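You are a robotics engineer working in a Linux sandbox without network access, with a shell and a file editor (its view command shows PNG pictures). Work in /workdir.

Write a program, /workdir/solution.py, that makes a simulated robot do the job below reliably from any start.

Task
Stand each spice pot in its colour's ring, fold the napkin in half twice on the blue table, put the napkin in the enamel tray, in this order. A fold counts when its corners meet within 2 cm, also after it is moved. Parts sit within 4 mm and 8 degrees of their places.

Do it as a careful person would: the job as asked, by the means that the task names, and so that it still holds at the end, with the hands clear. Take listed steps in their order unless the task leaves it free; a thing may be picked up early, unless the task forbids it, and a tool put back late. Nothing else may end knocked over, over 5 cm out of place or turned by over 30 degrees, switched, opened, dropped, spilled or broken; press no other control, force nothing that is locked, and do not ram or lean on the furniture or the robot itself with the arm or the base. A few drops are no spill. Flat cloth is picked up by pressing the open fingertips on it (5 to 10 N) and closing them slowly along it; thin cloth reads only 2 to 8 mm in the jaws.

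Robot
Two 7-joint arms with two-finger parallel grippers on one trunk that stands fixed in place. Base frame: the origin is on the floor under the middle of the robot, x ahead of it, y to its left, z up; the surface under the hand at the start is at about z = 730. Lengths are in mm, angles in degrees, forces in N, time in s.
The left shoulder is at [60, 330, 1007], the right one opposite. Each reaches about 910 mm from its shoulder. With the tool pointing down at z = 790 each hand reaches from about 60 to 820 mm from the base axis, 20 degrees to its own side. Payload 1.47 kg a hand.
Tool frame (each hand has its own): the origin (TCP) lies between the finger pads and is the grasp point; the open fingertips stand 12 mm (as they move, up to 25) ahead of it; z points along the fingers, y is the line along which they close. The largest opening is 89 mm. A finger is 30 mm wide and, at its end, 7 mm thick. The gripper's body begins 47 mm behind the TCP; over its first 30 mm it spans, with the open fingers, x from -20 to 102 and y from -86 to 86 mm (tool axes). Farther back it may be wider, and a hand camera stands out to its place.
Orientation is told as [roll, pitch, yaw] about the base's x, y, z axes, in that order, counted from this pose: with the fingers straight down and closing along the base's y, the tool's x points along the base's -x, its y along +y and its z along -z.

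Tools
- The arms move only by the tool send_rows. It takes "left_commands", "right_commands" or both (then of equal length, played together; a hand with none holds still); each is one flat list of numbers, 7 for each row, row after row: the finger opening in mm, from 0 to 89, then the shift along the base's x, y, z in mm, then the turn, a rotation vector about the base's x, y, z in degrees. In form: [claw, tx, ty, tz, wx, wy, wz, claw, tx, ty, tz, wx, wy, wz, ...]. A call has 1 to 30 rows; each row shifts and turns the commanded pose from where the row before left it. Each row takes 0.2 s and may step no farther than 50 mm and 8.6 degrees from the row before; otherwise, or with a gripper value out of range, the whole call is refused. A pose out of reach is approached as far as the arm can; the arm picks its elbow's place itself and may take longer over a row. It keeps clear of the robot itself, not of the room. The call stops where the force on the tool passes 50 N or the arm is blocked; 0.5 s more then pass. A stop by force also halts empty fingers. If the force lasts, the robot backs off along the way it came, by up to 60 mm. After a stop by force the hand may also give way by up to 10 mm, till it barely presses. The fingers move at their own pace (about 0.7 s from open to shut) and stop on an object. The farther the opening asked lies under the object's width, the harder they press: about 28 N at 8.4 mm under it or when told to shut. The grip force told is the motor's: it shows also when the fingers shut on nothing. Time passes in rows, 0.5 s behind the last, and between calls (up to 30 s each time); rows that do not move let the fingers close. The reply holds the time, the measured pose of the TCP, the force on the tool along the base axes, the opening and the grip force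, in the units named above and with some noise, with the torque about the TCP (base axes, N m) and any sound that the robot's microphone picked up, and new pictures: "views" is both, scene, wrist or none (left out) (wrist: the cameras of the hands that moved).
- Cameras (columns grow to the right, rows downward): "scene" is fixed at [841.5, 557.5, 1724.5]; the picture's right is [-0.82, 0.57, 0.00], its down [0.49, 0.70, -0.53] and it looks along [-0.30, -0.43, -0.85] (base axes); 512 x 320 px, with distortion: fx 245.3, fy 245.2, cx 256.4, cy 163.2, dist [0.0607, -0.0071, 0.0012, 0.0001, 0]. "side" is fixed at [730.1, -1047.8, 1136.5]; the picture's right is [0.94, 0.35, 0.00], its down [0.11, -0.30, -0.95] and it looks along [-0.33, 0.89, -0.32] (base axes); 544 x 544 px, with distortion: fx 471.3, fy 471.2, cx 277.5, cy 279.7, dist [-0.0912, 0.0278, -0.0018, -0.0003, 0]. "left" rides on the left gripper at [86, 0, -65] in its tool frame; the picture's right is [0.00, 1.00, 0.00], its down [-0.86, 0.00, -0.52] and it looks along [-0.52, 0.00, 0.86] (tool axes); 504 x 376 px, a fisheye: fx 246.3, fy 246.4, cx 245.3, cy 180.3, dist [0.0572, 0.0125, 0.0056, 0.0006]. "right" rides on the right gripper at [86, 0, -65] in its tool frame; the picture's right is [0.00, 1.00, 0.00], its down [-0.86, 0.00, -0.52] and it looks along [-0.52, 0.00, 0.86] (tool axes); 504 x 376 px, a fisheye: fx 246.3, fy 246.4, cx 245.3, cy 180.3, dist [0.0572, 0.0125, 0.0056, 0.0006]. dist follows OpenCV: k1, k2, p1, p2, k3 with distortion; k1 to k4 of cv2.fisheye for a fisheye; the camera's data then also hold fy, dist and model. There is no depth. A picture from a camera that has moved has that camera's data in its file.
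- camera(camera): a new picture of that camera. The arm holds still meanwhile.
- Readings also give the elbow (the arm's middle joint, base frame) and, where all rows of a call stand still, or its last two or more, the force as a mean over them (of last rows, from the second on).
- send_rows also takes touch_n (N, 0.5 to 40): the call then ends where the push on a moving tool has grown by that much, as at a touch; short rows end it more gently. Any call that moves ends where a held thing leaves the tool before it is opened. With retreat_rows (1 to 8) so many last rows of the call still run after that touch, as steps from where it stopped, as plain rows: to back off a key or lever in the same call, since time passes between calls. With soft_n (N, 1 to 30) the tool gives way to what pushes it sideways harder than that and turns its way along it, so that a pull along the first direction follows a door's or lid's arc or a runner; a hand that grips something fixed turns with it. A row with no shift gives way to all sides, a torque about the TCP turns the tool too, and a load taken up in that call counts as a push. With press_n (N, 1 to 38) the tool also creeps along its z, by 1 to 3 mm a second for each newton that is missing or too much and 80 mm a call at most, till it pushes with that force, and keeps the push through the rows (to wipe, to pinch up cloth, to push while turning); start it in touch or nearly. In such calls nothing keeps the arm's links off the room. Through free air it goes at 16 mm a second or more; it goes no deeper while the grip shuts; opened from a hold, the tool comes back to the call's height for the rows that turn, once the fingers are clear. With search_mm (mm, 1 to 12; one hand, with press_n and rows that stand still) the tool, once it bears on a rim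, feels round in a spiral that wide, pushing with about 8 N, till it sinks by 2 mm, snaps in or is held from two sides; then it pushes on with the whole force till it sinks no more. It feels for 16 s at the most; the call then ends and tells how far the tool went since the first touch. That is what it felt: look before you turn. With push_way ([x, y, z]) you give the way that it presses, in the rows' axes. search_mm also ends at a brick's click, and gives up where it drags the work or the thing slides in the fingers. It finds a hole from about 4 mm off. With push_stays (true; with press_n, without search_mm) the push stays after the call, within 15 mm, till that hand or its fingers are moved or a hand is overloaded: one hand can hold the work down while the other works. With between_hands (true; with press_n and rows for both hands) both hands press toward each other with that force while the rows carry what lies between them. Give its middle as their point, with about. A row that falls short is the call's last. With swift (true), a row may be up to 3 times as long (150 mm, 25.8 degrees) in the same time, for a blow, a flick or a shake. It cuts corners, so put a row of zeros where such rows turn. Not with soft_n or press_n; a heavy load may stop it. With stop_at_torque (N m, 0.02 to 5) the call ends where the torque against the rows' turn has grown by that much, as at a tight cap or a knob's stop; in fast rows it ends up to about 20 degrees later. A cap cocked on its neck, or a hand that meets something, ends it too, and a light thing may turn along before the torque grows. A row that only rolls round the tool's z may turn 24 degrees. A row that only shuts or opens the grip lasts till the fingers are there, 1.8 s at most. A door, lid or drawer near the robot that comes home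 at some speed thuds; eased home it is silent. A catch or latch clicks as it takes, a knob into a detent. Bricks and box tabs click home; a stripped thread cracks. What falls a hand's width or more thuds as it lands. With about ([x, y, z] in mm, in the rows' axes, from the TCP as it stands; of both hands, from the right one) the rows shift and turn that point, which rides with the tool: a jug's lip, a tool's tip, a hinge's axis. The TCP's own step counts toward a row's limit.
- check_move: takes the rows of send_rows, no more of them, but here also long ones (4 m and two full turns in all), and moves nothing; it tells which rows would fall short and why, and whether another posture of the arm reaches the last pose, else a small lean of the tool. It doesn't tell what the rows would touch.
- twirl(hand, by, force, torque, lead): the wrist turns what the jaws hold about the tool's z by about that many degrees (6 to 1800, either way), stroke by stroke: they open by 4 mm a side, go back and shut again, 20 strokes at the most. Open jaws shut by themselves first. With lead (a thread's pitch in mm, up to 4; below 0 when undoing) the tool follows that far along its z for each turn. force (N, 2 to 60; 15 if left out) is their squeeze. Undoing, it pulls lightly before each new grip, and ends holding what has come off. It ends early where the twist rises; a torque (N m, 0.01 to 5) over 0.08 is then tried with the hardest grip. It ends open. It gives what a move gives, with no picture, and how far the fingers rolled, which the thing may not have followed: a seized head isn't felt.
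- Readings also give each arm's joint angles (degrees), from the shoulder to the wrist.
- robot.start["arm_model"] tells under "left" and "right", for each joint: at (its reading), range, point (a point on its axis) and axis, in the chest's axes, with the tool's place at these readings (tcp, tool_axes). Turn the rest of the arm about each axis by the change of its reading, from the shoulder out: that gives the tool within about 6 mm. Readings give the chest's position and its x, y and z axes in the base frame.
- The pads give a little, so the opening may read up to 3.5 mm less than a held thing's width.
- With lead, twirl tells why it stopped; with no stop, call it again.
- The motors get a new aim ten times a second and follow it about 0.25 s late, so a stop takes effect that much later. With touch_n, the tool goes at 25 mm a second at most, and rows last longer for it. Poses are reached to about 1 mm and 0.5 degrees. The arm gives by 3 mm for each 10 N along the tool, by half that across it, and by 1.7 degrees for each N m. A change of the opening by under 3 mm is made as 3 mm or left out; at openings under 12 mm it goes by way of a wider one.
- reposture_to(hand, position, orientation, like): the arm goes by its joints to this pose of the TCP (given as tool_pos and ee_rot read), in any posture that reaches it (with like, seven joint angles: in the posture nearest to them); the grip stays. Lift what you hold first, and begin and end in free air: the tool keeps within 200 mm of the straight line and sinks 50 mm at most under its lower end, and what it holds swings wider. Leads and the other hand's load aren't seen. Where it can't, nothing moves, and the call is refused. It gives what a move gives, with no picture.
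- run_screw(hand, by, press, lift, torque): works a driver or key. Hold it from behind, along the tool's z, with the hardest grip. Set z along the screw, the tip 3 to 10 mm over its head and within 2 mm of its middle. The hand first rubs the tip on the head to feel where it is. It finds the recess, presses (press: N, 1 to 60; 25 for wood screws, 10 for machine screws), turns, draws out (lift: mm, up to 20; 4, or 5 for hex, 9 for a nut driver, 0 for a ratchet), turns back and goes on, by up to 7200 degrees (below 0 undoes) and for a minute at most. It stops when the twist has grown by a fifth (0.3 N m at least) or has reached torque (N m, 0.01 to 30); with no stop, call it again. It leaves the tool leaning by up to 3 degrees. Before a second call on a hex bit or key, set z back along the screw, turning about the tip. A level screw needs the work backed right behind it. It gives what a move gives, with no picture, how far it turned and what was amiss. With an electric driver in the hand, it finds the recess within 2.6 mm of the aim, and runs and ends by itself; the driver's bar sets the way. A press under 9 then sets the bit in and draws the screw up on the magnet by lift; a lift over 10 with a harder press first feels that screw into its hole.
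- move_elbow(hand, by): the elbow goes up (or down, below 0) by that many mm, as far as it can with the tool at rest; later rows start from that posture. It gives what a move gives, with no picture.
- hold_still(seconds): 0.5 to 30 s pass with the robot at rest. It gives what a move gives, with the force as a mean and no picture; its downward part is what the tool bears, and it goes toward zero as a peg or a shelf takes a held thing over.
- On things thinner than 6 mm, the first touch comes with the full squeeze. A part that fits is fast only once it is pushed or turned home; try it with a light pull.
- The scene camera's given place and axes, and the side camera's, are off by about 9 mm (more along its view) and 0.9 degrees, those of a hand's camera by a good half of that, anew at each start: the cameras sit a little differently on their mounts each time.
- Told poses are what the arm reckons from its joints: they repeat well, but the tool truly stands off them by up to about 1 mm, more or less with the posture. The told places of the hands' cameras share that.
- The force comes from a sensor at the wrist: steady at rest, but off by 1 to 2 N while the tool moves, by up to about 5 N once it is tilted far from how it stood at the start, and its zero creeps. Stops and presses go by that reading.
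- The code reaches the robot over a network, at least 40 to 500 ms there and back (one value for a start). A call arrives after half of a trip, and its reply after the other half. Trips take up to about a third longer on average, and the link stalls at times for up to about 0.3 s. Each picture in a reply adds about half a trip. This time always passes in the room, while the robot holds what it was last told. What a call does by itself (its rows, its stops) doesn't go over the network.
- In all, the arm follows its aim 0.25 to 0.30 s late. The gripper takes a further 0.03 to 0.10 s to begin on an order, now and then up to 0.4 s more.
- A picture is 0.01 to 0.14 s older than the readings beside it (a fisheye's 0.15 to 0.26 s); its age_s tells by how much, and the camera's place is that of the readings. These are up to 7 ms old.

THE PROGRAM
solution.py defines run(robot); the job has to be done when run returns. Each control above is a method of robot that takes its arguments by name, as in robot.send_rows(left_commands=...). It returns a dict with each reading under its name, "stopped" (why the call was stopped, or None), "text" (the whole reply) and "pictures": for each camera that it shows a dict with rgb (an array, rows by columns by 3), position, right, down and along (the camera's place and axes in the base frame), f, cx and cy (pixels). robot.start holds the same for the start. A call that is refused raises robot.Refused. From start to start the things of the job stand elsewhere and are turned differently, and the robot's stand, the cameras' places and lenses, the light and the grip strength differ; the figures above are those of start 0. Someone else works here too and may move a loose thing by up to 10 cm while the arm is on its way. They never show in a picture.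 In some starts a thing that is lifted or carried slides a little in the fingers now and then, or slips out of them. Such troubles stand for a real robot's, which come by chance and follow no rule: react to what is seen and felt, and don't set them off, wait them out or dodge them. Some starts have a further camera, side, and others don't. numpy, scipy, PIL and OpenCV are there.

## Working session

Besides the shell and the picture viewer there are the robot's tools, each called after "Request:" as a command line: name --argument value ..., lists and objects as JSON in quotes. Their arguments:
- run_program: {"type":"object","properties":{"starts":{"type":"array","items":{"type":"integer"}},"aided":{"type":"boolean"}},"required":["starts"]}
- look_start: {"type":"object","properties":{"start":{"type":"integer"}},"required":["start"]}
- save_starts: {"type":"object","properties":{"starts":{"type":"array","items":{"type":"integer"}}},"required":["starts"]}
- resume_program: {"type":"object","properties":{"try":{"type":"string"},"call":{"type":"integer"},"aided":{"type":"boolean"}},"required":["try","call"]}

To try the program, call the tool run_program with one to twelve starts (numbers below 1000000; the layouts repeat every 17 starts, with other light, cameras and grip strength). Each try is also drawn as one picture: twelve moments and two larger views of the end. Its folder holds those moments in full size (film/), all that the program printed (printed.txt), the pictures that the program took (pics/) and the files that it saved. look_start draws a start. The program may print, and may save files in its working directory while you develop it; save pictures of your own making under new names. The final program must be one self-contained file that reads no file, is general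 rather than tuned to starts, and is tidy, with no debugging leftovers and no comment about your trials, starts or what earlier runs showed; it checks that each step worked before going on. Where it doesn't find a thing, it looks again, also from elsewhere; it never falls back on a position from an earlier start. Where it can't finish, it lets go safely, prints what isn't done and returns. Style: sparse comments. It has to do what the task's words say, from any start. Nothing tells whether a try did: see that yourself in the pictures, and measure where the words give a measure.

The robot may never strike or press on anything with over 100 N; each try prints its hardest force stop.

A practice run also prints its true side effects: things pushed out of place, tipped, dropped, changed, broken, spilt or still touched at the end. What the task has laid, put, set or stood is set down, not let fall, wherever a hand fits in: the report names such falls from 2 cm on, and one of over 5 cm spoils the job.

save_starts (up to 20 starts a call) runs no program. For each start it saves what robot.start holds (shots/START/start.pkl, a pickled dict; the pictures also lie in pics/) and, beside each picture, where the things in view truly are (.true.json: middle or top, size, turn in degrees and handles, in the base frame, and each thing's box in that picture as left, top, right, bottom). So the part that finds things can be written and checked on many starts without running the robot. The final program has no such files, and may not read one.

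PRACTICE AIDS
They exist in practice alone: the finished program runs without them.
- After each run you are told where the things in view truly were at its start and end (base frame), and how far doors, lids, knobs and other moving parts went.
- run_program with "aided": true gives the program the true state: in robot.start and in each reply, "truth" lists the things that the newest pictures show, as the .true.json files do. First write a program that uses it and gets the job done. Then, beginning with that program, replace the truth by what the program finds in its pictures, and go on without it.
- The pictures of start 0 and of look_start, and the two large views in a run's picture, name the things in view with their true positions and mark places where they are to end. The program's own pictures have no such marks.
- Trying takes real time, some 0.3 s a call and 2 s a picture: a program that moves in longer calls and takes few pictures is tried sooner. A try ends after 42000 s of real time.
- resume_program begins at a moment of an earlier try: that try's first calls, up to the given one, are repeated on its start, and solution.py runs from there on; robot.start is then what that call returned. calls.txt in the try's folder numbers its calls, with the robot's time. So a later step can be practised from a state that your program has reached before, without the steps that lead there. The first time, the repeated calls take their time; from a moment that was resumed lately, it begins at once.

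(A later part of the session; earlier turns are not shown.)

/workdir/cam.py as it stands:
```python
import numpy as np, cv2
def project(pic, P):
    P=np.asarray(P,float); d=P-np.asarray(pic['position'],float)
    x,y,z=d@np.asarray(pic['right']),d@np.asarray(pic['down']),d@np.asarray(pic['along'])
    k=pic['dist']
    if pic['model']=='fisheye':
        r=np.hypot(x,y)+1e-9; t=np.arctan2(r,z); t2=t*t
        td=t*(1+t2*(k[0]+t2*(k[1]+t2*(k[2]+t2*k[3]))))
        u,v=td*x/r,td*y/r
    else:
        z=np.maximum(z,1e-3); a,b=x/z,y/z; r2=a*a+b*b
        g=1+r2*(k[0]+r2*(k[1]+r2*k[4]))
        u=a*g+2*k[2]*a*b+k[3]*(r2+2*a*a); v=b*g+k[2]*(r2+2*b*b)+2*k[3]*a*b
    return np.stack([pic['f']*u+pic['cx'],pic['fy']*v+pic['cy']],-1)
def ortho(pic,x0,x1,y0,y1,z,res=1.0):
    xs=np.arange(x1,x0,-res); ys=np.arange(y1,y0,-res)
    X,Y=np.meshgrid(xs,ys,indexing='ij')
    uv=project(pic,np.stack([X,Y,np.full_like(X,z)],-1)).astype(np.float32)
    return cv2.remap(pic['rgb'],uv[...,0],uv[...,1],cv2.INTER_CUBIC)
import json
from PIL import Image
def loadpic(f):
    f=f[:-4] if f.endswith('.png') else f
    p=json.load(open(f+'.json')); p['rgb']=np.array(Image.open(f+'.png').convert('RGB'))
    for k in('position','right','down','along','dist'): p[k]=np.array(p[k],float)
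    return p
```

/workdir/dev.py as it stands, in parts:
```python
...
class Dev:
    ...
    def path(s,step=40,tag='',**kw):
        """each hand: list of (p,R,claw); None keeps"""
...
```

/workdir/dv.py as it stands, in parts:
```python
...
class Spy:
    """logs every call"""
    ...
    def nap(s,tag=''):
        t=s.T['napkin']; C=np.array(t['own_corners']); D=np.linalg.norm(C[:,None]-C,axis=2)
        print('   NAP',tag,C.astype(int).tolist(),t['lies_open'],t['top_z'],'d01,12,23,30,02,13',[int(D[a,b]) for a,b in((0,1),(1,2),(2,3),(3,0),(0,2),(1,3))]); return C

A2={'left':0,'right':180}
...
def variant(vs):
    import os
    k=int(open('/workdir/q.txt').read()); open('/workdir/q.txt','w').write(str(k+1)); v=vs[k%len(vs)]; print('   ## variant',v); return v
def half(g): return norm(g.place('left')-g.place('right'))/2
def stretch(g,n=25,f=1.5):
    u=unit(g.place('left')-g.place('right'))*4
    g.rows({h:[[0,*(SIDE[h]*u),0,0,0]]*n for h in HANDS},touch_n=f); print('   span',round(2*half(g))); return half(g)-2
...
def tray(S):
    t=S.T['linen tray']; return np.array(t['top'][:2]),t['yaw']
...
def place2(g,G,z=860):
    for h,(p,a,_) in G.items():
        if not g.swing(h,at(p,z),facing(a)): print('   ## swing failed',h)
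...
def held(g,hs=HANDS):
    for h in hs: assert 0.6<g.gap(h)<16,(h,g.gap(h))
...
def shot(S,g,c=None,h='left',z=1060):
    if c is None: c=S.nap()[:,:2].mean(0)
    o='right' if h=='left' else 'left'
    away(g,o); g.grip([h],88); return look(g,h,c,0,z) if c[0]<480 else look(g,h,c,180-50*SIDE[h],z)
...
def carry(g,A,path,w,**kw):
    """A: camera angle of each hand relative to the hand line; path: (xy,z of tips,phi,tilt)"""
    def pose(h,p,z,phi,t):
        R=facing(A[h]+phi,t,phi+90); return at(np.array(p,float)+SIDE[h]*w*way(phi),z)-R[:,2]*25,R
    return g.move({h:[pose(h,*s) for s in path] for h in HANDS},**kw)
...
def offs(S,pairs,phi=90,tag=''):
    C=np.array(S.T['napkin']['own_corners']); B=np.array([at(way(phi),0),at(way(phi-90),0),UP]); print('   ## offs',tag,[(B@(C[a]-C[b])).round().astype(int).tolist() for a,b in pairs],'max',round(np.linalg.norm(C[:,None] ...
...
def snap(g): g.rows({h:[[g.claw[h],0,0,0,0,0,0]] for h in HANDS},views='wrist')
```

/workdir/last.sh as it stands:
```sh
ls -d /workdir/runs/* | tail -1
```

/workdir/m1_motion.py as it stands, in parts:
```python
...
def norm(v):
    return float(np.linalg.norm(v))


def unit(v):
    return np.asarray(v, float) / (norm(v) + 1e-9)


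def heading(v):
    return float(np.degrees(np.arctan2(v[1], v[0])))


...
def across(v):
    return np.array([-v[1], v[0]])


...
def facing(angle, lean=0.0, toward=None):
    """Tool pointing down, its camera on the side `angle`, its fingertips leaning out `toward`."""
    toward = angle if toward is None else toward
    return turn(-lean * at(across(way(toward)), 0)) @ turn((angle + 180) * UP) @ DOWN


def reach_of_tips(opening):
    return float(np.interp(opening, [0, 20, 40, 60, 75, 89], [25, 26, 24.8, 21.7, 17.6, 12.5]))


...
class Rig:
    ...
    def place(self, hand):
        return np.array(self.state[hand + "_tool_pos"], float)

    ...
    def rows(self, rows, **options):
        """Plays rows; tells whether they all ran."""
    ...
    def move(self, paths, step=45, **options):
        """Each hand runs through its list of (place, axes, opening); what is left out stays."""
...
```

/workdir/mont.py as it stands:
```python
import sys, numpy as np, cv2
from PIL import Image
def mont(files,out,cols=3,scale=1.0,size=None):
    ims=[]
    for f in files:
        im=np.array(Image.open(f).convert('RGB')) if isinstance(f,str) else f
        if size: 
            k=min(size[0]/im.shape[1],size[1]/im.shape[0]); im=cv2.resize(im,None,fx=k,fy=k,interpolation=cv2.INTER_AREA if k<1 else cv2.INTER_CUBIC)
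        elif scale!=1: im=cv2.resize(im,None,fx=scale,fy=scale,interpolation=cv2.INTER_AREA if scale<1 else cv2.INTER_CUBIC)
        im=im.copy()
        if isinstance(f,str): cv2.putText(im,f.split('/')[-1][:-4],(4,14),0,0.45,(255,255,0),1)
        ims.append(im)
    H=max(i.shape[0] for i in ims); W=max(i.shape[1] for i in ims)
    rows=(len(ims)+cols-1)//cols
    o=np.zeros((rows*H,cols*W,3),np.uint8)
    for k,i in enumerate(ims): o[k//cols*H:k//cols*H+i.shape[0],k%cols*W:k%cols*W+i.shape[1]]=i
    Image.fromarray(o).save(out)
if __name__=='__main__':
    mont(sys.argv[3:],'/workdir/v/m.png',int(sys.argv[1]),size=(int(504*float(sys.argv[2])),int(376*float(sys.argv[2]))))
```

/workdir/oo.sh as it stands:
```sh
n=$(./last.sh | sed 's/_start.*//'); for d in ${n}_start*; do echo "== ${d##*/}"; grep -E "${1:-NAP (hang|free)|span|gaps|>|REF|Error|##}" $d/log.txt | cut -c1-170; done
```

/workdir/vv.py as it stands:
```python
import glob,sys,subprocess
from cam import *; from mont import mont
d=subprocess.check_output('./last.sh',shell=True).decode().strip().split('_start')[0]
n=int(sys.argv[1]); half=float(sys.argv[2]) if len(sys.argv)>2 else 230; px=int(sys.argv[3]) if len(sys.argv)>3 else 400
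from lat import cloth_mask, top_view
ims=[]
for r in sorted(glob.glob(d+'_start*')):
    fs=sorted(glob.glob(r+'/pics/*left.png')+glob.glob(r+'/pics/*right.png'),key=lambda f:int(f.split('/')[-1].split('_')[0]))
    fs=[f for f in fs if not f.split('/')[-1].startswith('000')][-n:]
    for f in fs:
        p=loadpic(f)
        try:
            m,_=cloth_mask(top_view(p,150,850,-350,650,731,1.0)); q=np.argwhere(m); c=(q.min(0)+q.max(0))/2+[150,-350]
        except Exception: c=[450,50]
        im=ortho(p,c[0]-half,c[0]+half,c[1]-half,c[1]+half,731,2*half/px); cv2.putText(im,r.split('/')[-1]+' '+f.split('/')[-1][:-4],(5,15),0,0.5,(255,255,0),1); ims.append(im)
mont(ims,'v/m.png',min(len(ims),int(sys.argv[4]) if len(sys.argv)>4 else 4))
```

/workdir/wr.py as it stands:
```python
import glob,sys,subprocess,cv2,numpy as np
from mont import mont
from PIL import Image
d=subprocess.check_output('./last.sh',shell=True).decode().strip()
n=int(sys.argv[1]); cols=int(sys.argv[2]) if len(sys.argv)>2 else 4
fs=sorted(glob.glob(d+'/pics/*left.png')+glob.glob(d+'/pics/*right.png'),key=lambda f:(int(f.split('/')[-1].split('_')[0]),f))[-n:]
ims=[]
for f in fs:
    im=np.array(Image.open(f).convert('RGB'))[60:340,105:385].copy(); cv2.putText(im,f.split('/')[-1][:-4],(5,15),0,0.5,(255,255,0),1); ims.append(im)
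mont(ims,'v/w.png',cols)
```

```bash
cd /workdir; cat >> dv.py <<'E'
def scoop(g,L,R,n,deep=42,out=14,side=10,force=9,step=0.,look=True,z=731,rate=6):
    """L,R: ends of the edge; n: inward; step: how much higher the inner finger stands"""
    e=unit(L-R); c=deep+out; P={'left':L-e*side+n*deep,'right':R+e*side+n*deep}; A={'left':heading(e),'right':heading(-e)}
    def pose(h,k):
        R=facing(A[h],np.degrees(np.arcsin(step/(max(k,16)+7))),heading(n)); return at(P[h]-n*k/2,z+step/2)-R[:,2]*reach_of_tips(k),R
    place2(g,{h:(P[h]-n*c/2,A[h],0) for h in P})
    assert g.move({h:[(pose(h,c)[0]+UP*d,pose(h,c)[1],c) for d in(40,3)] for h in P})
    g.rows({h:[[c,0,0,0,0,0,0]]*4 for h in P},press_n=force)
    ks=list(np.linspace(c,16,int(round((c-16)/rate))+1)); rows={}
    for h in P:
        rows[h]=[]
        for j,k in zip(ks,ks[1:]):
            (p,R0),(q,R1)=pose(h,j),pose(h,k); rows[h].append([k,*(q-p),*Rotation.from_matrix(R1@R0.T).as_rotvec(degrees=True)])
        rows[h]+=[[0,*(n*4),0,0,0,0]]*2+[[0,0,0,0,0,0,0]]
    g.rows(rows,press_n=force,**({'views':'wrist'} if look else {})); print('   gaps',[(g.gap(h),g.state[h+'_gripper_force']) for h in P]); held(g)
E
cat > solution.py <<'E'
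import sys; sys.path.insert(0,'/workdir')
from dv import *
def run(robot):
    S=Spy(robot); g=Rig(S); C=S.nap()[:,:2]; pairs=[(0,1),(3,2),(0,3),(1,2)]
    a=C.mean(0); e=way(50); n=way(-40); c,ya=tray(S); offs(S,pairs,50,'start')
    G=scoop(g,a+e*164,a,n,deep=44,out=18,step=3); S.nap('scooped'); offs(S,pairs,50,'scooped')
    m=(g.place('left')+g.place('right'))[:2]/2; w=half(g)
    assert carry(g,A2,[(m+n*10,770,50,0),(m+n*60,860,50,0),(m+n*70,900,50,0)],w,step=25); snap(g); offs(S,pairs,50,'hang')
    P=lambda s:c+[85-s,-20]
    assert carry(g,A2,[(P(0)+[-30,-100],900,90,-15),(P(10),885,90,-15),(P(10),858,90,-15),(P(40),838,90,-10),(P(105),770,90,0),(P(128),750,90,0),(P(132),741,90,0)],w,step=20); offs(S,pairs,90,'laid')
    g.rows({h:[[k,-8,0,0,0,0,0] for k in(16,32,48)] for h in HANDS},views='wrist'); offs(S,pairs,90,'opened')
    g.move({h:[(g.place(h)+[0,0,70],)] for h in HANDS}); shot(S,g); offs(S,pairs,90,'end')
E
cat > wx.py <<'E'
import sys,os,cv2,numpy as np
n=int(sys.argv[1]); os.system(f'python3 wr.py {n} 4; python3 vv.py 1 {sys.argv[2] if len(sys.argv)>2 else 150} 560')
w,b=cv2.imread('v/w.png'),cv2.imread('v/m.png'); H=max(len(w),560)
o=np.zeros((H,w.shape[1]+560,3),np.uint8); o[:len(w),:w.shape[1]]=w; o[:560,w.shape[1]:]=b[:560,:560]; cv2.imwrite('v/x.png',o)
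E
```

```text
(no output)
```

Request:
resume_program --try "055_start16" --call 90 --aided true

```text
start 16: the program ran to its end; ended at 239 s after 14 calls; force stops 0; side effects: none; picture: runs/058_start16/film.png
truly, at the start (base frame, mm): spice stand middle [515.0, -252.0, 743.0], turned -7.0 degrees; salt pot middle [471.0, -522.0, 758.0], turned 3.0 degrees; pepper pot middle [625.0, -544.0, 758.0], turned 117.0 degrees; chilli pot middle [393.0, -359.0, 758.0], turned -164.0 degrees; turmeric pot middle [545.0, -506.0, 758.0], turned -131.0 degrees; coriander pot middle [652.0, -609.0, 758.0], turned 18.0 degrees; cumin pot middle [405.0, -569.0, 758.0], turned -68.0 degrees; ginger pot middle [550.0, -565.0, 758.0], turned 7.0 degrees; cloves pot middle [822.0, -533.0, 758.0], turned 72.0 degrees; napkin middle [525.0, 279.0, 749.0], its own corners [[441.0, 368.0, 735.0], [423.0, 161.0, 735.0], [593.0, 166.0, 735.0], [615.0, 386.0, 735.0]], 39% lying open; blue table top [640.0, -55.0, 730.0], turned -90.0 degrees; linen tray top [527.0, 278.0, 734.0], turned -88.0 degrees; enamel tray middle [527.0, 278.0, 742.0], turned -88.0 degrees; yellow t-shirt middle [730.0, -47.0, 763.0], its own corners (two of the hem, then the upper outer ends) [[677.0, -126.0, 732.0], [657.0, 49.0, 735.0], [725.0, 20.0, 731.0], [733.0, -69.0, 731.0]], the middle of its top edge [747.0, 17.0, 732.0], 18% lying open; folded teal t-shirt middle [778.0, -362.0, 761.0], turned -89.0 degrees
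truly, at the end (base frame, mm): spice stand middle [515.0, -252.0, 743.0], turned -7.0 degrees; salt pot middle [471.0, -522.0, 758.0], turned 3.0 degrees; pepper pot middle [625.0, -544.0, 758.0], turned 117.0 degrees; chilli pot middle [393.0, -359.0, 758.0], turned -164.0 degrees; turmeric pot middle [545.0, -506.0, 758.0], turned -131.0 degrees; coriander pot middle [652.0, -609.0, 758.0], turned 18.0 degrees; cumin pot middle [405.0, -569.0, 758.0], turned -68.0 degrees; ginger pot middle [550.0, -565.0, 758.0], turned 7.0 degrees; cloves pot middle [822.0, -533.0, 758.0], turned 72.0 degrees; napkin middle [347.0, 377.0, 739.0], its own corners [[267.0, 286.0, 745.0], [396.0, 402.0, 735.0], [274.0, 304.0, 739.0], [272.0, 299.0, 736.0]], 25% lying open; blue table top [640.0, -55.0, 730.0], turned -90.0 degrees; linen tray top [346.0, 397.0, 734.0], turned 177.0 degrees; enamel tray middle [346.0, 397.0, 742.0], turned 177.0 degrees; inner sleeve middle [470.0, -765.0, 767.0], turned 0.0 degrees
```

```bash
cd /workdir; ./oo.sh 'NAP sc|gaps|>|REF|Error|##'; python3 wx.py 7
```

```text
== 058_start16
   ## offs start [[-13, -8, 1], [-4, -8, -3], [-9, 16, -5], [-1, 15, -9]] max 24
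   gaps [(4.1, 27.8), (3.6, 8.2)]
   NAP scooped [[286, 69, 732], [282, 86, 730], [293, 79, 746], [291, 79, 750]] 0.23 760.0 d01,12,23,30,02,13 [17, 20, 4, 21, 18, 23]
   ## offs scooped [[-10, 14, 2], [-1, -2, 4], [-11, 3, -18], [-2, -13, -16]] max 23
   ## offs hang [[-155, 5, 102], [-1, -1, 4], [-19, -4, -21], [136, -9, -119]] max 186
   ## offs laid [[-124, -106, 19], [-2, -1, 4], [-21, -10, -7], [101, 95, -22]] max 164
   ## offs opened [[-116, -129, 10], [-5, -2, -3], [-13, -5, 9], [98, 122, -4]] max 174
   ## offs end [[-116, -129, 10], [-5, -2, -3], [-13, -5, 9], [98, 122, -4]] max 174
```

View /workdir/v/x.png

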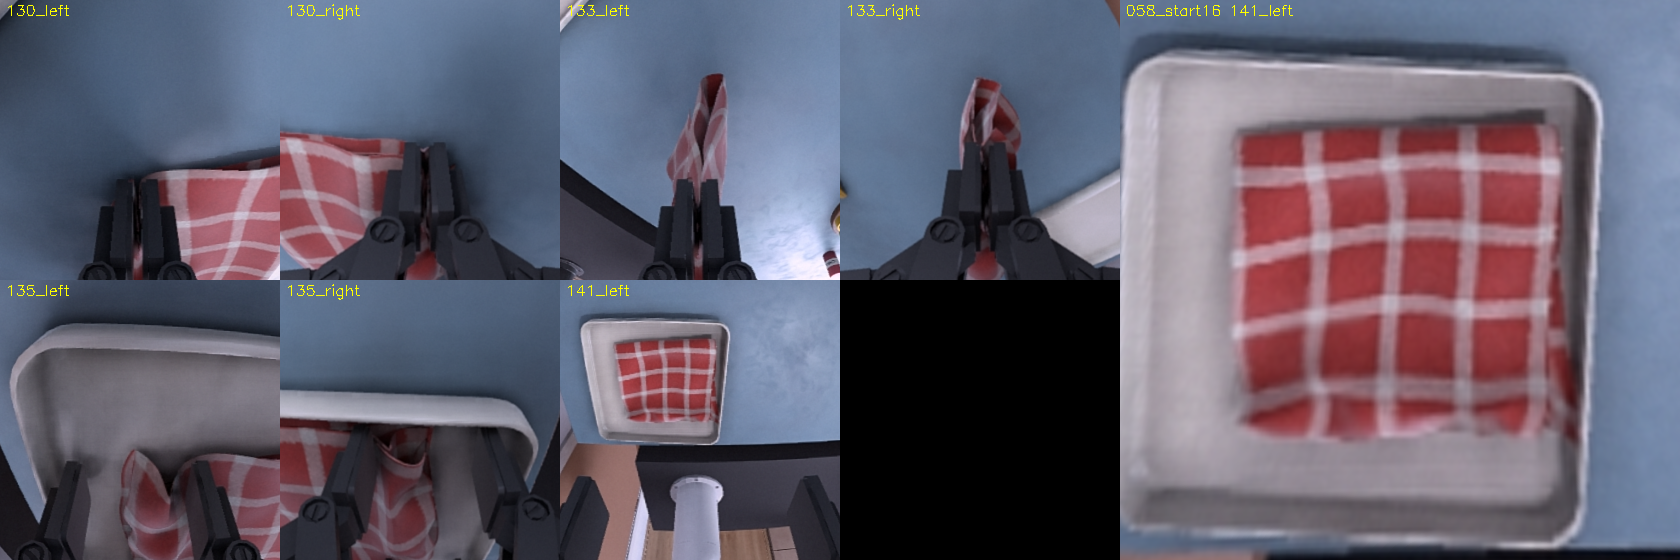

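```bash
cd /workdir; cat > solution.py <<'E'
import sys; sys.path.insert(0,'/workdir')
from dv import *
def run(robot):
    S=Spy(robot); g=Rig(S); C=S.nap()[:,:2]; pairs=[(0,1),(3,2),(0,3),(1,2)]
    deep,out,step=variant([(36,14,3),(50,14,3)])
    e=way(51); n=-way(-39); c,ya=tray(S); offs(S,pairs,50,'start'); a=C.mean(0)-n*170
    G=scoop(g,a+e*160,a-e*4,n,deep=deep,out=out,step=step,side=14); S.nap('scooped'); offs(S,pairs,50,'scooped')
    m=(g.place('left')+g.place('right'))[:2]/2; w=half(g); L=170-deep
    assert carry(g,A2,[(m+n*10,770,51,0),(m+n*60,850,51,0),(m+n*90,900,51,0)],w,step=25); snap(g); offs(S,pairs,51,'hang')
    P=lambda s:c+[s-85,-12]
    assert carry(g,A2,[(P(0)+[30,-130],920,90,0),(P(0),905,90,0),(P(0),735+L+6,90,0),(P(30),735+L-15,90,0),(P(L-25),772,90,0),(P(L+2),752,90,0),(P(L+6),743,90,0)],w,step=20); offs(S,pairs,90,'laid')
    g.rows({h:[[k,7,0,0,0,0,0] for k in(14,28,42)] for h in HANDS},views='wrist'); offs(S,pairs,90,'opened')
    g.move({h:[(g.place(h)+[0,0,70],)] for h in HANDS}); shot(S,g); offs(S,pairs,90,'end')
E
echo 0 > q.txt
```

```text
(no output)
```

Request:
resume_program --try "055_start16" --call 90 --aided true

```text
start 16: the program crashed; ended at 227 s after 8 calls; force stops 0; side effects: napkin is still touched; picture: runs/059_start16/film.png
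truly, at the start (base frame, mm): spice stand middle [515.0, -252.0, 743.0], turned -7.0 degrees; salt pot middle [471.0, -522.0, 758.0], turned 3.0 degrees; pepper pot middle [625.0, -544.0, 758.0], turned 117.0 degrees; chilli pot middle [393.0, -359.0, 758.0], turned -164.0 degrees; turmeric pot middle [545.0, -506.0, 758.0], turned -131.0 degrees; coriander pot middle [652.0, -609.0, 758.0], turned 18.0 degrees; cumin pot middle [405.0, -569.0, 758.0], turned -68.0 degrees; ginger pot middle [550.0, -565.0, 758.0], turned 7.0 degrees; cloves pot middle [822.0, -533.0, 758.0], turned 72.0 degrees; napkin middle [525.0, 279.0, 749.0], its own corners [[441.0, 368.0, 735.0], [423.0, 161.0, 735.0], [593.0, 166.0, 735.0], [615.0, 386.0, 735.0]], 39% lying open; blue table top [640.0, -55.0, 730.0], turned -90.0 degrees; linen tray top [527.0, 278.0, 734.0], turned -88.0 degrees; enamel tray middle [527.0, 278.0, 742.0], turned -88.0 degrees; yellow t-shirt middle [730.0, -47.0, 763.0], its own corners (two of the hem, then the upper outer ends) [[677.0, -126.0, 732.0], [657.0, 49.0, 735.0], [725.0, 20.0, 731.0], [733.0, -69.0, 731.0]], the middle of its top edge [747.0, 17.0, 732.0], 18% lying open; folded teal t-shirt middle [778.0, -362.0, 761.0], turned -89.0 degrees
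truly, at the end (base frame, mm): spice stand middle [515.0, -252.0, 743.0], turned -7.0 degrees; salt pot middle [471.0, -522.0, 758.0], turned 3.0 degrees; pepper pot middle [625.0, -544.0, 758.0], turned 117.0 degrees; chilli pot middle [393.0, -359.0, 758.0], turned -164.0 degrees; turmeric pot middle [545.0, -506.0, 758.0], turned -131.0 degrees; coriander pot middle [652.0, -609.0, 758.0], turned 18.0 degrees; cumin pot middle [405.0, -569.0, 758.0], turned -68.0 degrees; ginger pot middle [550.0, -565.0, 758.0], turned 7.0 degrees; cloves pot middle [822.0, -533.0, 758.0], turned 72.0 degrees; napkin middle [334.0, 390.0, 742.0], its own corners [[260.0, 294.0, 735.0], [267.0, 320.0, 735.0], [251.0, 323.0, 744.0], [242.0, 322.0, 743.0]], 26% lying open; blue table top [640.0, -55.0, 730.0], turned -90.0 degrees; linen tray top [346.0, 397.0, 734.0], turned 177.0 degrees; enamel tray middle [346.0, 397.0, 742.0], turned 177.0 degrees
Traceback (most recent call last):
  File "solution.py", line 11, in run
    assert carry(g,A2,[(P(0)+[30,-130],920,90,0),(P(0),905,90,0),(P(0),735+L+6,90,0),(P(30),735+L-15,90,0),(P(L-25),772,90,0),(P(L+2),752,90,0),(P(L+6),743,90,0)],w,step=20); offs(S,pairs,90,'laid')
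           ~~~~~^^^^^^^^^^^^^^^^^^^^^^^^^^^^^^^^^^^^^^^^^^^^^^^^^^^^^^^^^^^^^^^^^^^^^^^^^^^^^^^^^^^^^^^^^^^^^^^^^^^^^^^^^^^^^^^^^^^^^^^^^^^^^^^^^^^^^^^^^^^^^^^^^^^^^^^^^^^^^
AssertionError
```

```bash
cd /workdir; ./oo.sh 'NAP sc|gaps|>|REF|Error|##'; python3 wx.py 7
```

```text
== 059_start16
   ## variant (36, 14, 3)
   ## offs start [[-13, -8, 1], [-4, -8, -3], [-9, 16, -5], [-1, 15, -9]] max 24
   gaps [(2.4, 9.9), (5.2, 20.1)]
   NAP scooped [[248, 93, 732], [262, 98, 731], [258, 110, 741], [248, 113, 740]] 0.26 748.0 d01,12,23,30,02,13 [14, 16, 10, 21, 21, 22]
   ## offs scooped [[-13, -8, 1], [-4, -10, -1], [-15, 13, -8], [-7, 11, -10]] max 22
   ## offs hang [[-24, -5, 0], [-3, 5, -11], [-32, 14, -1], [-11, 24, -12]] max 41
     > right hand out of reach, approached as far as the arm can: row 28 (row 28: the arm is stretched; short by 10.0 mm and 0.0 degrees)
```

View /workdir/v/x.png

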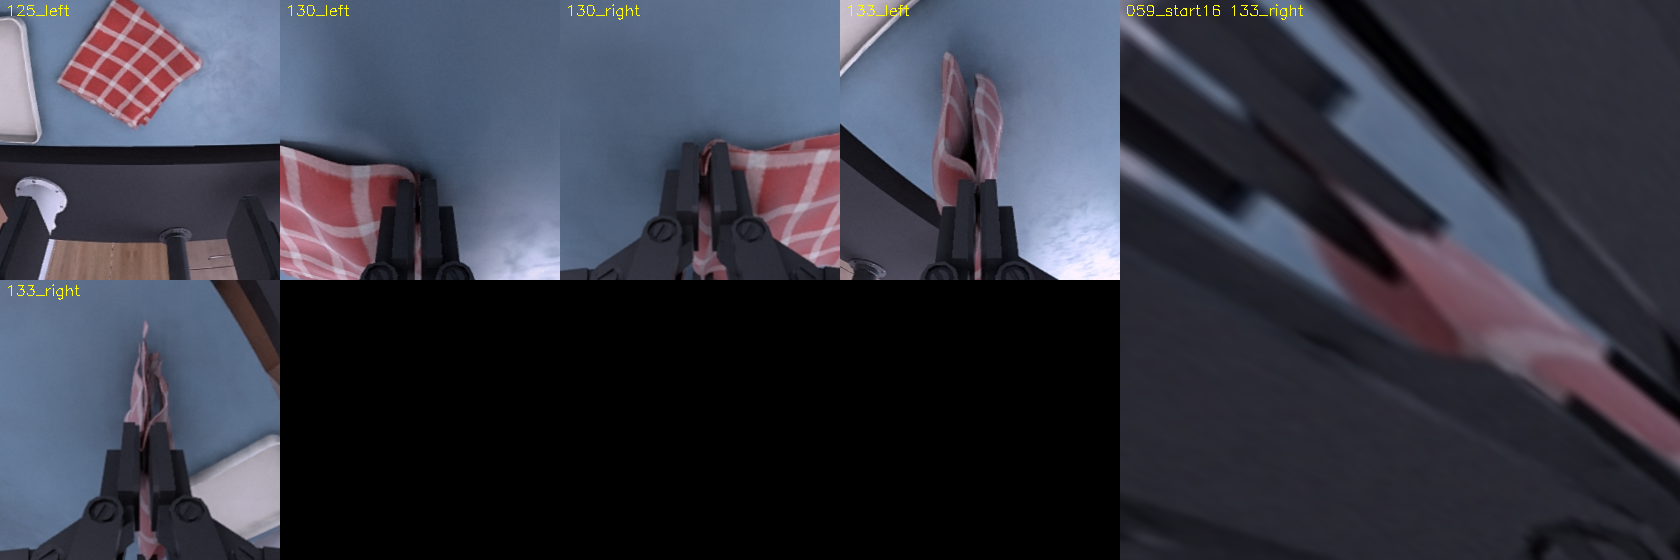

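```bash
cd /workdir; cat >> dv.py <<'E'
def hands(g,P,steps,phi,**kw):
    """P: hand -> xy; steps: (shift xy, tip z)"""
    return g.move({h:[(at(P[h]+d,z+25),facing(A2[h]+phi)) for d,z in steps] for h in P},**kw)
def finish(S,g,L,R,n,deep,side,z,tag,pairs,open_to=36,ahead=8):
    """L,R: where the held corners are to land; n: direction of travel"""
    e=unit(L-R); phi=heading(e); w=min(half(g)+2,norm(L-R)/2-side); m=(L+R)/2-n*(deep-ahead)
    P={h:m+SIDE[h]*w*e for h in HANDS}; print('   ## half',round(half(g),1),round(norm(L-R)/2-side,1))
    assert hands(g,P,[(-n*22,z+24),(-n*4,z+10),(n*0,z)],phi,step=12); offs(S,pairs,phi,tag+' down')
    g.rows({h:[[k,*(n*open_to/6),0,0,0,0] for k in np.arange(1,4)*open_to/3] for h in HANDS},views='wrist'); offs(S,pairs,phi,tag+' opened')
    g.move({h:[(g.place(h)+at(n*(deep+8),0),),(g.place(h)+at(n*(deep+10),70),)] for h in HANDS},step=12); S.nap('free'); offs(S,pairs,phi,tag+' swept')
E
cat > solution.py <<'E'
import sys; sys.path.insert(0,'/workdir')
from dv import *
def run(robot):
    S=Spy(robot); g=Rig(S); C=S.nap()[:,:2]; xn=210; yc=45; pairs=[(1,0),(2,3)]
    deep=42; side=12; n=unit(C[0]+C[3]-C[1]-C[2])
    scoop(g,C[1],C[2],n,deep=deep,out=10,side=side,step=1.0); S.nap('scooped')
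    m=(g.place('left')+g.place('right'))[:2]/2; w=half(g)-3; L=340-deep; phi=140; d=way(phi-90); P=lambda s:np.array([xn+220,yc])+d*(s-85)
    assert carry(g,A2,[(m+n*10,770,90,0),(m+n*140,930,90,0),(P(0)+[20,0],731+L+25,115,0),(P(-15),731+L+25,phi,0)],w); w=stretch(g,10,1.5); S.nap('hang')
    assert carry(g,A2,[(P(-20),731+L+3,phi,0),(P(30),731+L-25,phi,0),(P(190),731+L-178,phi,0)],w,step=30); snap(g); S.nap('half')
    assert carry(g,A2,[(P(165),731+112,phi,0),(P(110),731+75,phi,0),(P(85),731+52,phi,0)],w,step=20); snap(g); C=S.nap('over')[:,:2]
    finish(S,g,C[0],C[3],-d,deep,side,736,'f1',pairs); shot(S,g)
E
```

```text
(no output)
```

Request:
resume_program --try "052_start16" --call 42 --aided true

```text
start 16: the program ran to its end; ended at 140 s after 18 calls; force stops 0; side effects: none; picture: runs/060_start16/film.png
truly, at the start (base frame, mm): spice stand middle [515.0, -252.0, 743.0], turned -7.0 degrees; salt pot middle [471.0, -522.0, 758.0], turned 3.0 degrees; pepper pot middle [625.0, -544.0, 758.0], turned 117.0 degrees; chilli pot middle [393.0, -359.0, 758.0], turned -164.0 degrees; turmeric pot middle [545.0, -506.0, 758.0], turned -131.0 degrees; coriander pot middle [652.0, -609.0, 758.0], turned 18.0 degrees; cumin pot middle [405.0, -569.0, 758.0], turned -68.0 degrees; ginger pot middle [550.0, -565.0, 758.0], turned 7.0 degrees; cloves pot middle [822.0, -533.0, 758.0], turned 72.0 degrees; napkin middle [525.0, 279.0, 749.0], its own corners [[441.0, 368.0, 735.0], [423.0, 161.0, 735.0], [593.0, 166.0, 735.0], [615.0, 386.0, 735.0]], 39% lying open; blue table top [640.0, -55.0, 730.0], turned -90.0 degrees; linen tray top [527.0, 278.0, 734.0], turned -88.0 degrees; enamel tray middle [527.0, 278.0, 742.0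], turned -88.0 degrees; yellow t-shirt middle [730.0, -47.0, 763.0], its own corners (two of the hem, then the upper outer ends) [[677.0, -126.0, 732.0], [657.0, 49.0, 735.0], [725.0, 20.0, 731.0], [733.0, -69.0, 731.0]], the middle of its top edge [747.0, 17.0, 732.0], 18% lying open; folded teal t-shirt middle [778.0, -362.0, 761.0], turned -89.0 degrees
truly, at the end (base frame, mm): spice stand middle [515.0, -252.0, 743.0], turned -7.0 degrees; salt pot middle [471.0, -522.0, 758.0], turned 3.0 degrees; pepper pot middle [625.0, -544.0, 758.0], turned 117.0 degrees; chilli pot middle [393.0, -359.0, 758.0], turned -164.0 degrees; turmeric pot middle [545.0, -506.0, 758.0], turned -131.0 degrees; coriander pot middle [652.0, -609.0, 758.0], turned 18.0 degrees; cumin pot middle [405.0, -569.0, 758.0], turned -68.0 degrees; ginger pot middle [550.0, -565.0, 758.0], turned 7.0 degrees; cloves pot middle [822.0, -533.0, 758.0], turned 72.0 degrees; napkin middle [413.0, 12.0, 732.0], its own corners [[224.0, 62.0, 732.0], [237.0, 64.0, 742.0], [484.0, -153.0, 738.0], [481.0, -156.0, 731.0]], 53% lying open; blue table top [640.0, -55.0, 730.0], turned -90.0 degrees; linen tray top [350.0, 385.0, 734.0], turned 180.0 degrees; yellow t-shirt middle [730.0, -47.0, 763.0], its own corners (two of the hem, then the upper outer ends) [[677.0, -126.0, 732.0], [657.0, 49.0, 735.0], [725.0, 20.0, 731.0], [733.0, -69.0, 731.0]], the middle of its top edge [747.0, 17.0, 732.0], 18% lying open; inner sleeve middle [470.0, -765.0, 767.0], turned 0.0 degrees
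```

```bash
cd /workdir; ./oo.sh 'NAP [a-z]|span|gaps|>|REF|Error|##'; python3 wx.py 9 230; tail -1 $(./last.sh)/calls.txt
```

```text
== 060_start16
   gaps [(7.1, 3.7), (6.4, 2.8)]
   NAP scooped [[237, 217, 731], [528, 199, 734], [532, -119, 740], [239, -124, 731]] 0.92 750.0 d01,12,23,30,02,13 [291, 318, 293, 341, 447, 433]
   span 306
   NAP hang [[241, 86, 742], [240, 71, 1050], [495, -144, 1054], [497, -135, 743]] 0.08 1068.0 d01,12,23,30,02,13 [308, 333, 311, 338, 463, 450]
   NAP half [[227, 68, 731], [378, 226, 852], [630, 15, 857], [481, -155, 731]] 0.71 870.0 d01,12,23,30,02,13 [249, 328, 258, 338, 425, 412]
   NAP over [[227, 68, 731], [310, 146, 784], [562, -65, 788], [481, -155, 731]] 0.58 802.0 d01,12,23,30,02,13 [125, 328, 133, 338, 364, 350]
   ## half 151.0 157.0
   ## offs f1 down [[-8, 41, 4], [-4, 35, 11]] max 344
   ## offs f1 opened [[-9, 17, 14], [0, 7, 11]] max 338
   NAP free [[224, 62, 732], [237, 64, 742], [484, -153, 738], [481, -156, 731]] 0.53 748.0 d01,12,23,30,02,13 [16, 328, 8, 337, 337, 328]
   ## offs f1 swept [[-8, 10, 10], [0, 4, 7]] max 337
60 139.7 s camera
```

View /workdir/v/x.png

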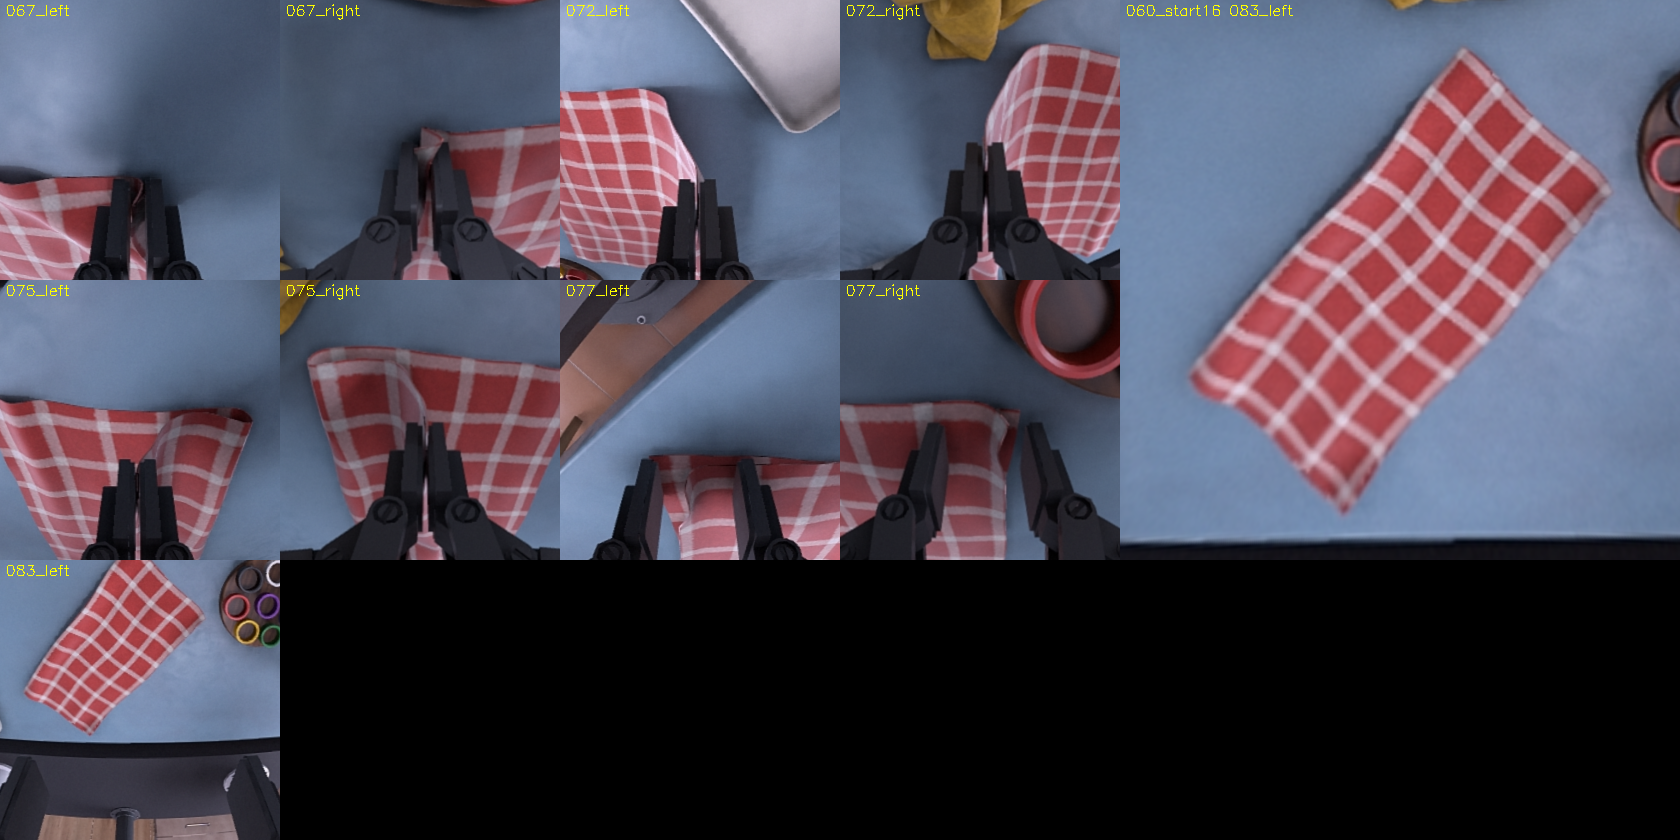

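```bash
cd /workdir; sed -i 's/rows\[h\]+=\[\[0,\*(n\*4),0,0,0,0\]\]\*2+\[\[0,0,0,0,0,0,0\]\]/rows[h]+=[[0,*(n*3),0,0,0,0]]*2+[[0,0,0,0,0,0,0]]*3/' dv.py
cat > solution.py <<'E'
import sys; sys.path.insert(0,'/workdir')
from dv import *
def run(robot):
    S=Spy(robot); g=Rig(S); C=S.nap()[:,:2]; pairs=[(0,1),(3,2),(0,3),(1,2)]
    a,b=(C[2]+C[3])/2,(C[0]+C[1])/2; n=unit(b-a); e=way(50); L=norm(b-a); deep=42; side=12
    scoop(g,a+e*166,a,n,deep=deep,out=9,side=side,step=1.8); S.nap('scooped'); offs(S,pairs,50,'scooped')
    m=(g.place('left')+g.place('right'))[:2]/2; w=half(g); phi=50; P=lambda s:a+e*83+n*s
    assert carry(g,A2,[(P(48),750,phi,0),(P(75),785,phi,0),(P(130),820,phi,0),(P(200),820,phi,0),(P(255),785,phi,0)],w,step=20); snap(g); offs(S,pairs,50,'over')
    C=S.nap('over')[:,:2]; b=(C[0]+C[1])/2
    finish(S,g,b+e*166,b,n,deep,side,739,'f2',pairs,ahead=6); shot(S,g)
E
```

```text
(no output)
```

Request:
resume_program --try "060_start16" --call 60 --aided true

```text
start 16: the program ran to its end; ended at 170 s after 14 calls; force stops 0; side effects: none; picture: runs/061_start16/film.png
truly, at the start (base frame, mm): spice stand middle [515.0, -252.0, 743.0], turned -7.0 degrees; salt pot middle [471.0, -522.0, 758.0], turned 3.0 degrees; pepper pot middle [625.0, -544.0, 758.0], turned 117.0 degrees; chilli pot middle [393.0, -359.0, 758.0], turned -164.0 degrees; turmeric pot middle [545.0, -506.0, 758.0], turned -131.0 degrees; coriander pot middle [652.0, -609.0, 758.0], turned 18.0 degrees; cumin pot middle [405.0, -569.0, 758.0], turned -68.0 degrees; ginger pot middle [550.0, -565.0, 758.0], turned 7.0 degrees; cloves pot middle [822.0, -533.0, 758.0], turned 72.0 degrees; napkin middle [525.0, 279.0, 749.0], its own corners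 [[441.0, 368.0, 735.0], [423.0, 161.0, 735.0], [593.0, 166.0, 735.0], [615.0, 386.0, 735.0]], 39% lying open; blue table top [640.0, -55.0, 730.0], turned -90.0 degrees; linen tray top [527.0, 278.0, 734.0], turned -88.0 degrees; enamel tray middle [527.0, 278.0, 742.0], turned -88.0 degrees; yellow t-shirt middle [730.0, -47.0, 763.0], its own corners (two of the hem, then the upper outer ends) [[677.0, -126.0, 732.0], [657.0, 49.0, 735.0], [725.0, 20.0, 731.0], [733.0, -69.0, 731.0]], the middle of its top edge [747.0, 17.0, 732.0], 18% lying open; folded teal t-shirt middle [778.0, -362.0, 761.0], turned -89.0 degrees
truly, at the end (base frame, mm): spice stand middle [515.0, -252.0, 743.0], turned -7.0 degrees; salt pot middle [471.0, -522.0, 758.0], turned 3.0 degrees; pepper pot middle [625.0, -544.0, 758.0], turned 117.0 degrees; chilli pot middle [393.0, -359.0, 758.0], turned -164.0 degrees; turmeric pot middle [545.0, -506.0, 758.0], turned -131.0 degrees; coriander pot middle [652.0, -609.0, 758.0], turned 18.0 degrees; cumin pot middle [405.0, -569.0, 758.0], turned -68.0 degrees; ginger pot middle [550.0, -565.0, 758.0], turned 7.0 degrees; cloves pot middle [822.0, -533.0, 758.0], turned 72.0 degrees; napkin middle [332.0, 83.0, 733.0], its own corners [[221.0, 60.0, 731.0], [232.0, 59.0, 732.0], [211.0, 79.0, 731.0], [233.0, 70.0, 742.0]], 29% lying open; blue table top [640.0, -55.0, 730.0], turned -90.0 degrees; linen tray top [350.0, 385.0, 734.0], turned 180.0 degrees; inner sleeve middle [470.0, -765.0, 767.0], turned 0.0 degrees
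```

```bash
cd /workdir; ./oo.sh 'NAP [a-z]|span|gaps|>|REF|Error|##'; python3 wx.py 7 150; tail -1 $(./last.sh)/calls.txt
```

```text
== 061_start16
   gaps [(2.8, 22.5), (3.2, 27.7)]
   NAP scooped [[227, 63, 733], [241, 63, 742], [457, -127, 737], [462, -122, 735]] 0.46 759.0 d01,12,23,30,02,13 [16, 287, 7, 299, 298, 288]
   ## offs scooped [[-9, -11, -9], [7, 1, -2], [-9, -299, -2], [7, -288, 5]] max 299
   ## offs over [[-10, -10, -9], [8, 0, -2], [-9, -80, -48], [8, -70, -41]] max 94
   NAP over [[227, 63, 733], [241, 64, 742], [289, 13, 783], [294, 19, 781]] 0.25 805.0 d01,12,23,30,02,13 [16, 81, 8, 93, 94, 79]
   ## half 70.8 71.0
   ## offs f2 down [[-5, -11, -6], [8, 0, -2], [-7, -46, -10], [6, -35, -6]] max 48
   ## offs f2 opened [[-7, -10, -2], [12, -2, 4], [-23, -40, -17], [-4, -33, -11]] max 50
   NAP free [[221, 60, 731], [232, 59, 732], [211, 79, 731], [233, 70, 742]] 0.29 748.0 d01,12,23,30,02,13 [11, 29, 26, 19, 21, 14]
   ## offs f2 swept [[-6, -9, -1], [7, 23, 11], [-15, -3, -11], [-2, 29, 1]] max 29
74 169.8 s camera
```

View /workdir/v/x.png

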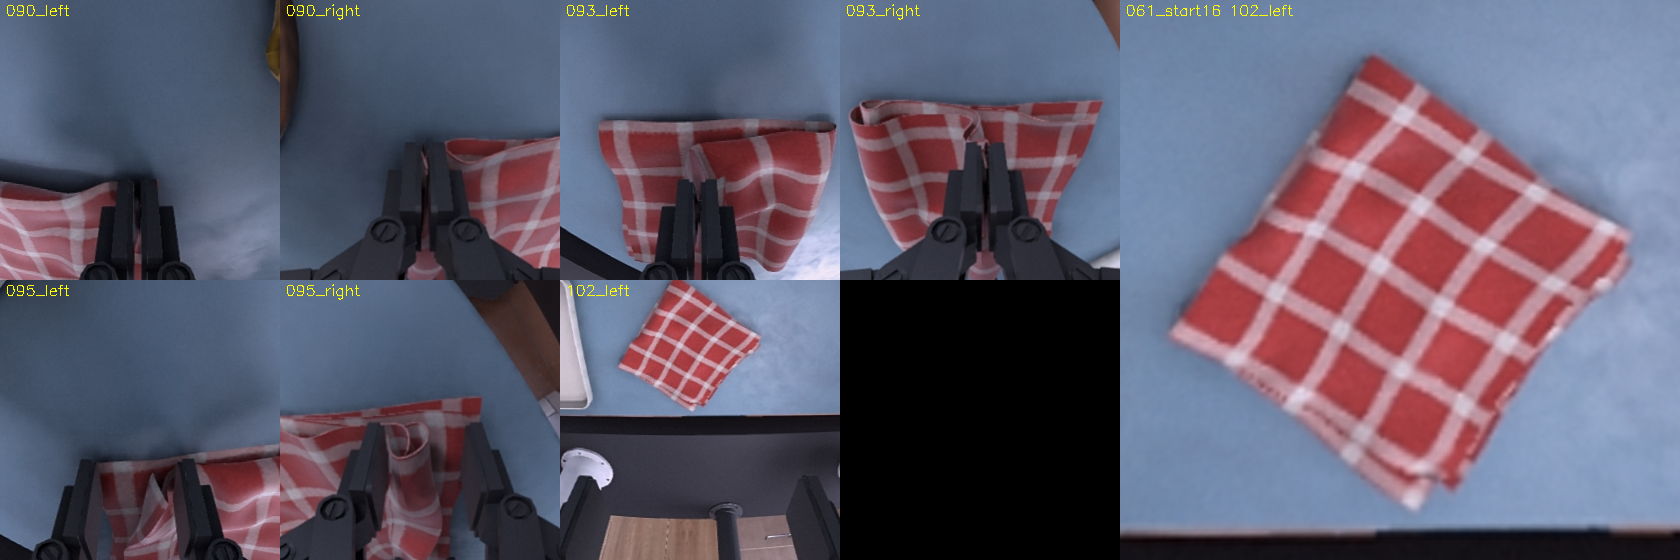

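```bash
cd /workdir; cat >> dv.py <<'E'
def finish(S,g,anchor,hand,e,n,deep,side,z,tag,pairs,open_to=32,ahead=8,w=None,sweep=True):
    """anchor: where the corner held by `hand` is to land; e: toward the left hand; n: direction of travel"""
    phi=heading(e); w=w or half(g); m=anchor-SIDE[hand]*e*(side+w)-n*(deep-ahead)
    P={h:m+SIDE[h]*w*e for h in HANDS}
    assert hands(g,P,[(-n*22,z+24),(-n*4,z+10),(n*0,z)],phi,step=12); offs(S,pairs,phi,tag+' down')
    g.rows({h:[[k,*(n*open_to/6),0,0,0,0] for k in np.arange(1,4)*open_to/3] for h in HANDS},views='wrist'); offs(S,pairs,phi,tag+' opened')
    d=(deep+8)*sweep
    g.move({h:[(g.place(h)+at(n*d,0),),(g.place(h)+at(n*(d+2),70),)] for h in HANDS},step=12); S.nap('free'); offs(S,pairs,phi,tag+' swept')
E
cat > solution.py <<'E'
import sys; sys.path.insert(0,'/workdir')
from dv import *
def run(robot):
    S=Spy(robot); g=Rig(S); C=S.nap()[:,:2]; xn=210; yc=55; pairs=[(1,0),(2,3)]
    deep=28; side=12; n=unit(C[0]+C[3]-C[1]-C[2])
    scoop(g,C[1],C[2],n,deep=deep,out=12,side=side,step=1.0); S.nap('scooped')
    m=(g.place('left')+g.place('right'))[:2]/2; w=half(g)-3; L=340-deep; phi=140; d=way(phi-90); P=lambda s:np.array([xn+230,yc])+d*(s-85)
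    assert carry(g,A2,[(m+n*10,770,90,0),(m+n*140,930,90,0),(P(0)+[20,0],731+L+25,115,0),(P(10),731+L+25,phi,0)],w); w=stretch(g,10,1.5)+1; S.nap('hang')
    assert carry(g,A2,[(P(5),731+L+3,phi,0),(P(55),731+L-25,phi,0),(P(190),731+L-165,phi,0)],w,step=30); S.nap('half')
    assert carry(g,A2,[(P(165),731+122,phi,0),(P(110),731+80,phi,0),(P(75),731+52,phi,0)],w,step=20); C=S.nap('over')[:,:2]
    e=unit(C[0]-C[3]); finish(S,g,C[0]+e*4,'left',e,across(e),deep,side,736,'f1',pairs,w=w,ahead=3)
    C=S.nap()[:,:2]; pairs=[(0,1),(3,2),(0,3),(1,2)]
    a,b=(C[2]+C[3])/2,(C[0]+C[1])/2; n=unit(b-a); e=-across(n); phi=heading(e); deep=31
    scoop(g,a+e*166,a,n,deep=deep,out=14,side=side,step=1.8); S.nap('scooped'); offs(S,pairs,phi,'scooped')
    w=half(g); P=lambda s:a+e*83+n*s
    assert carry(g,A2,[(P(38),750,phi,0),(P(65),785,phi,0),(P(125),830,phi,0),(P(205),830,phi,0),(P(265),785,phi,0)],w,step=20); offs(S,pairs,phi,'over')
    C=S.nap('over')[:,:2]; b=(C[0]+C[1])/2
    finish(S,g,b,'right',e,n,deep,side,739,'f2',pairs,ahead=0); shot(S,g)
E
```

```text
(no output)
```

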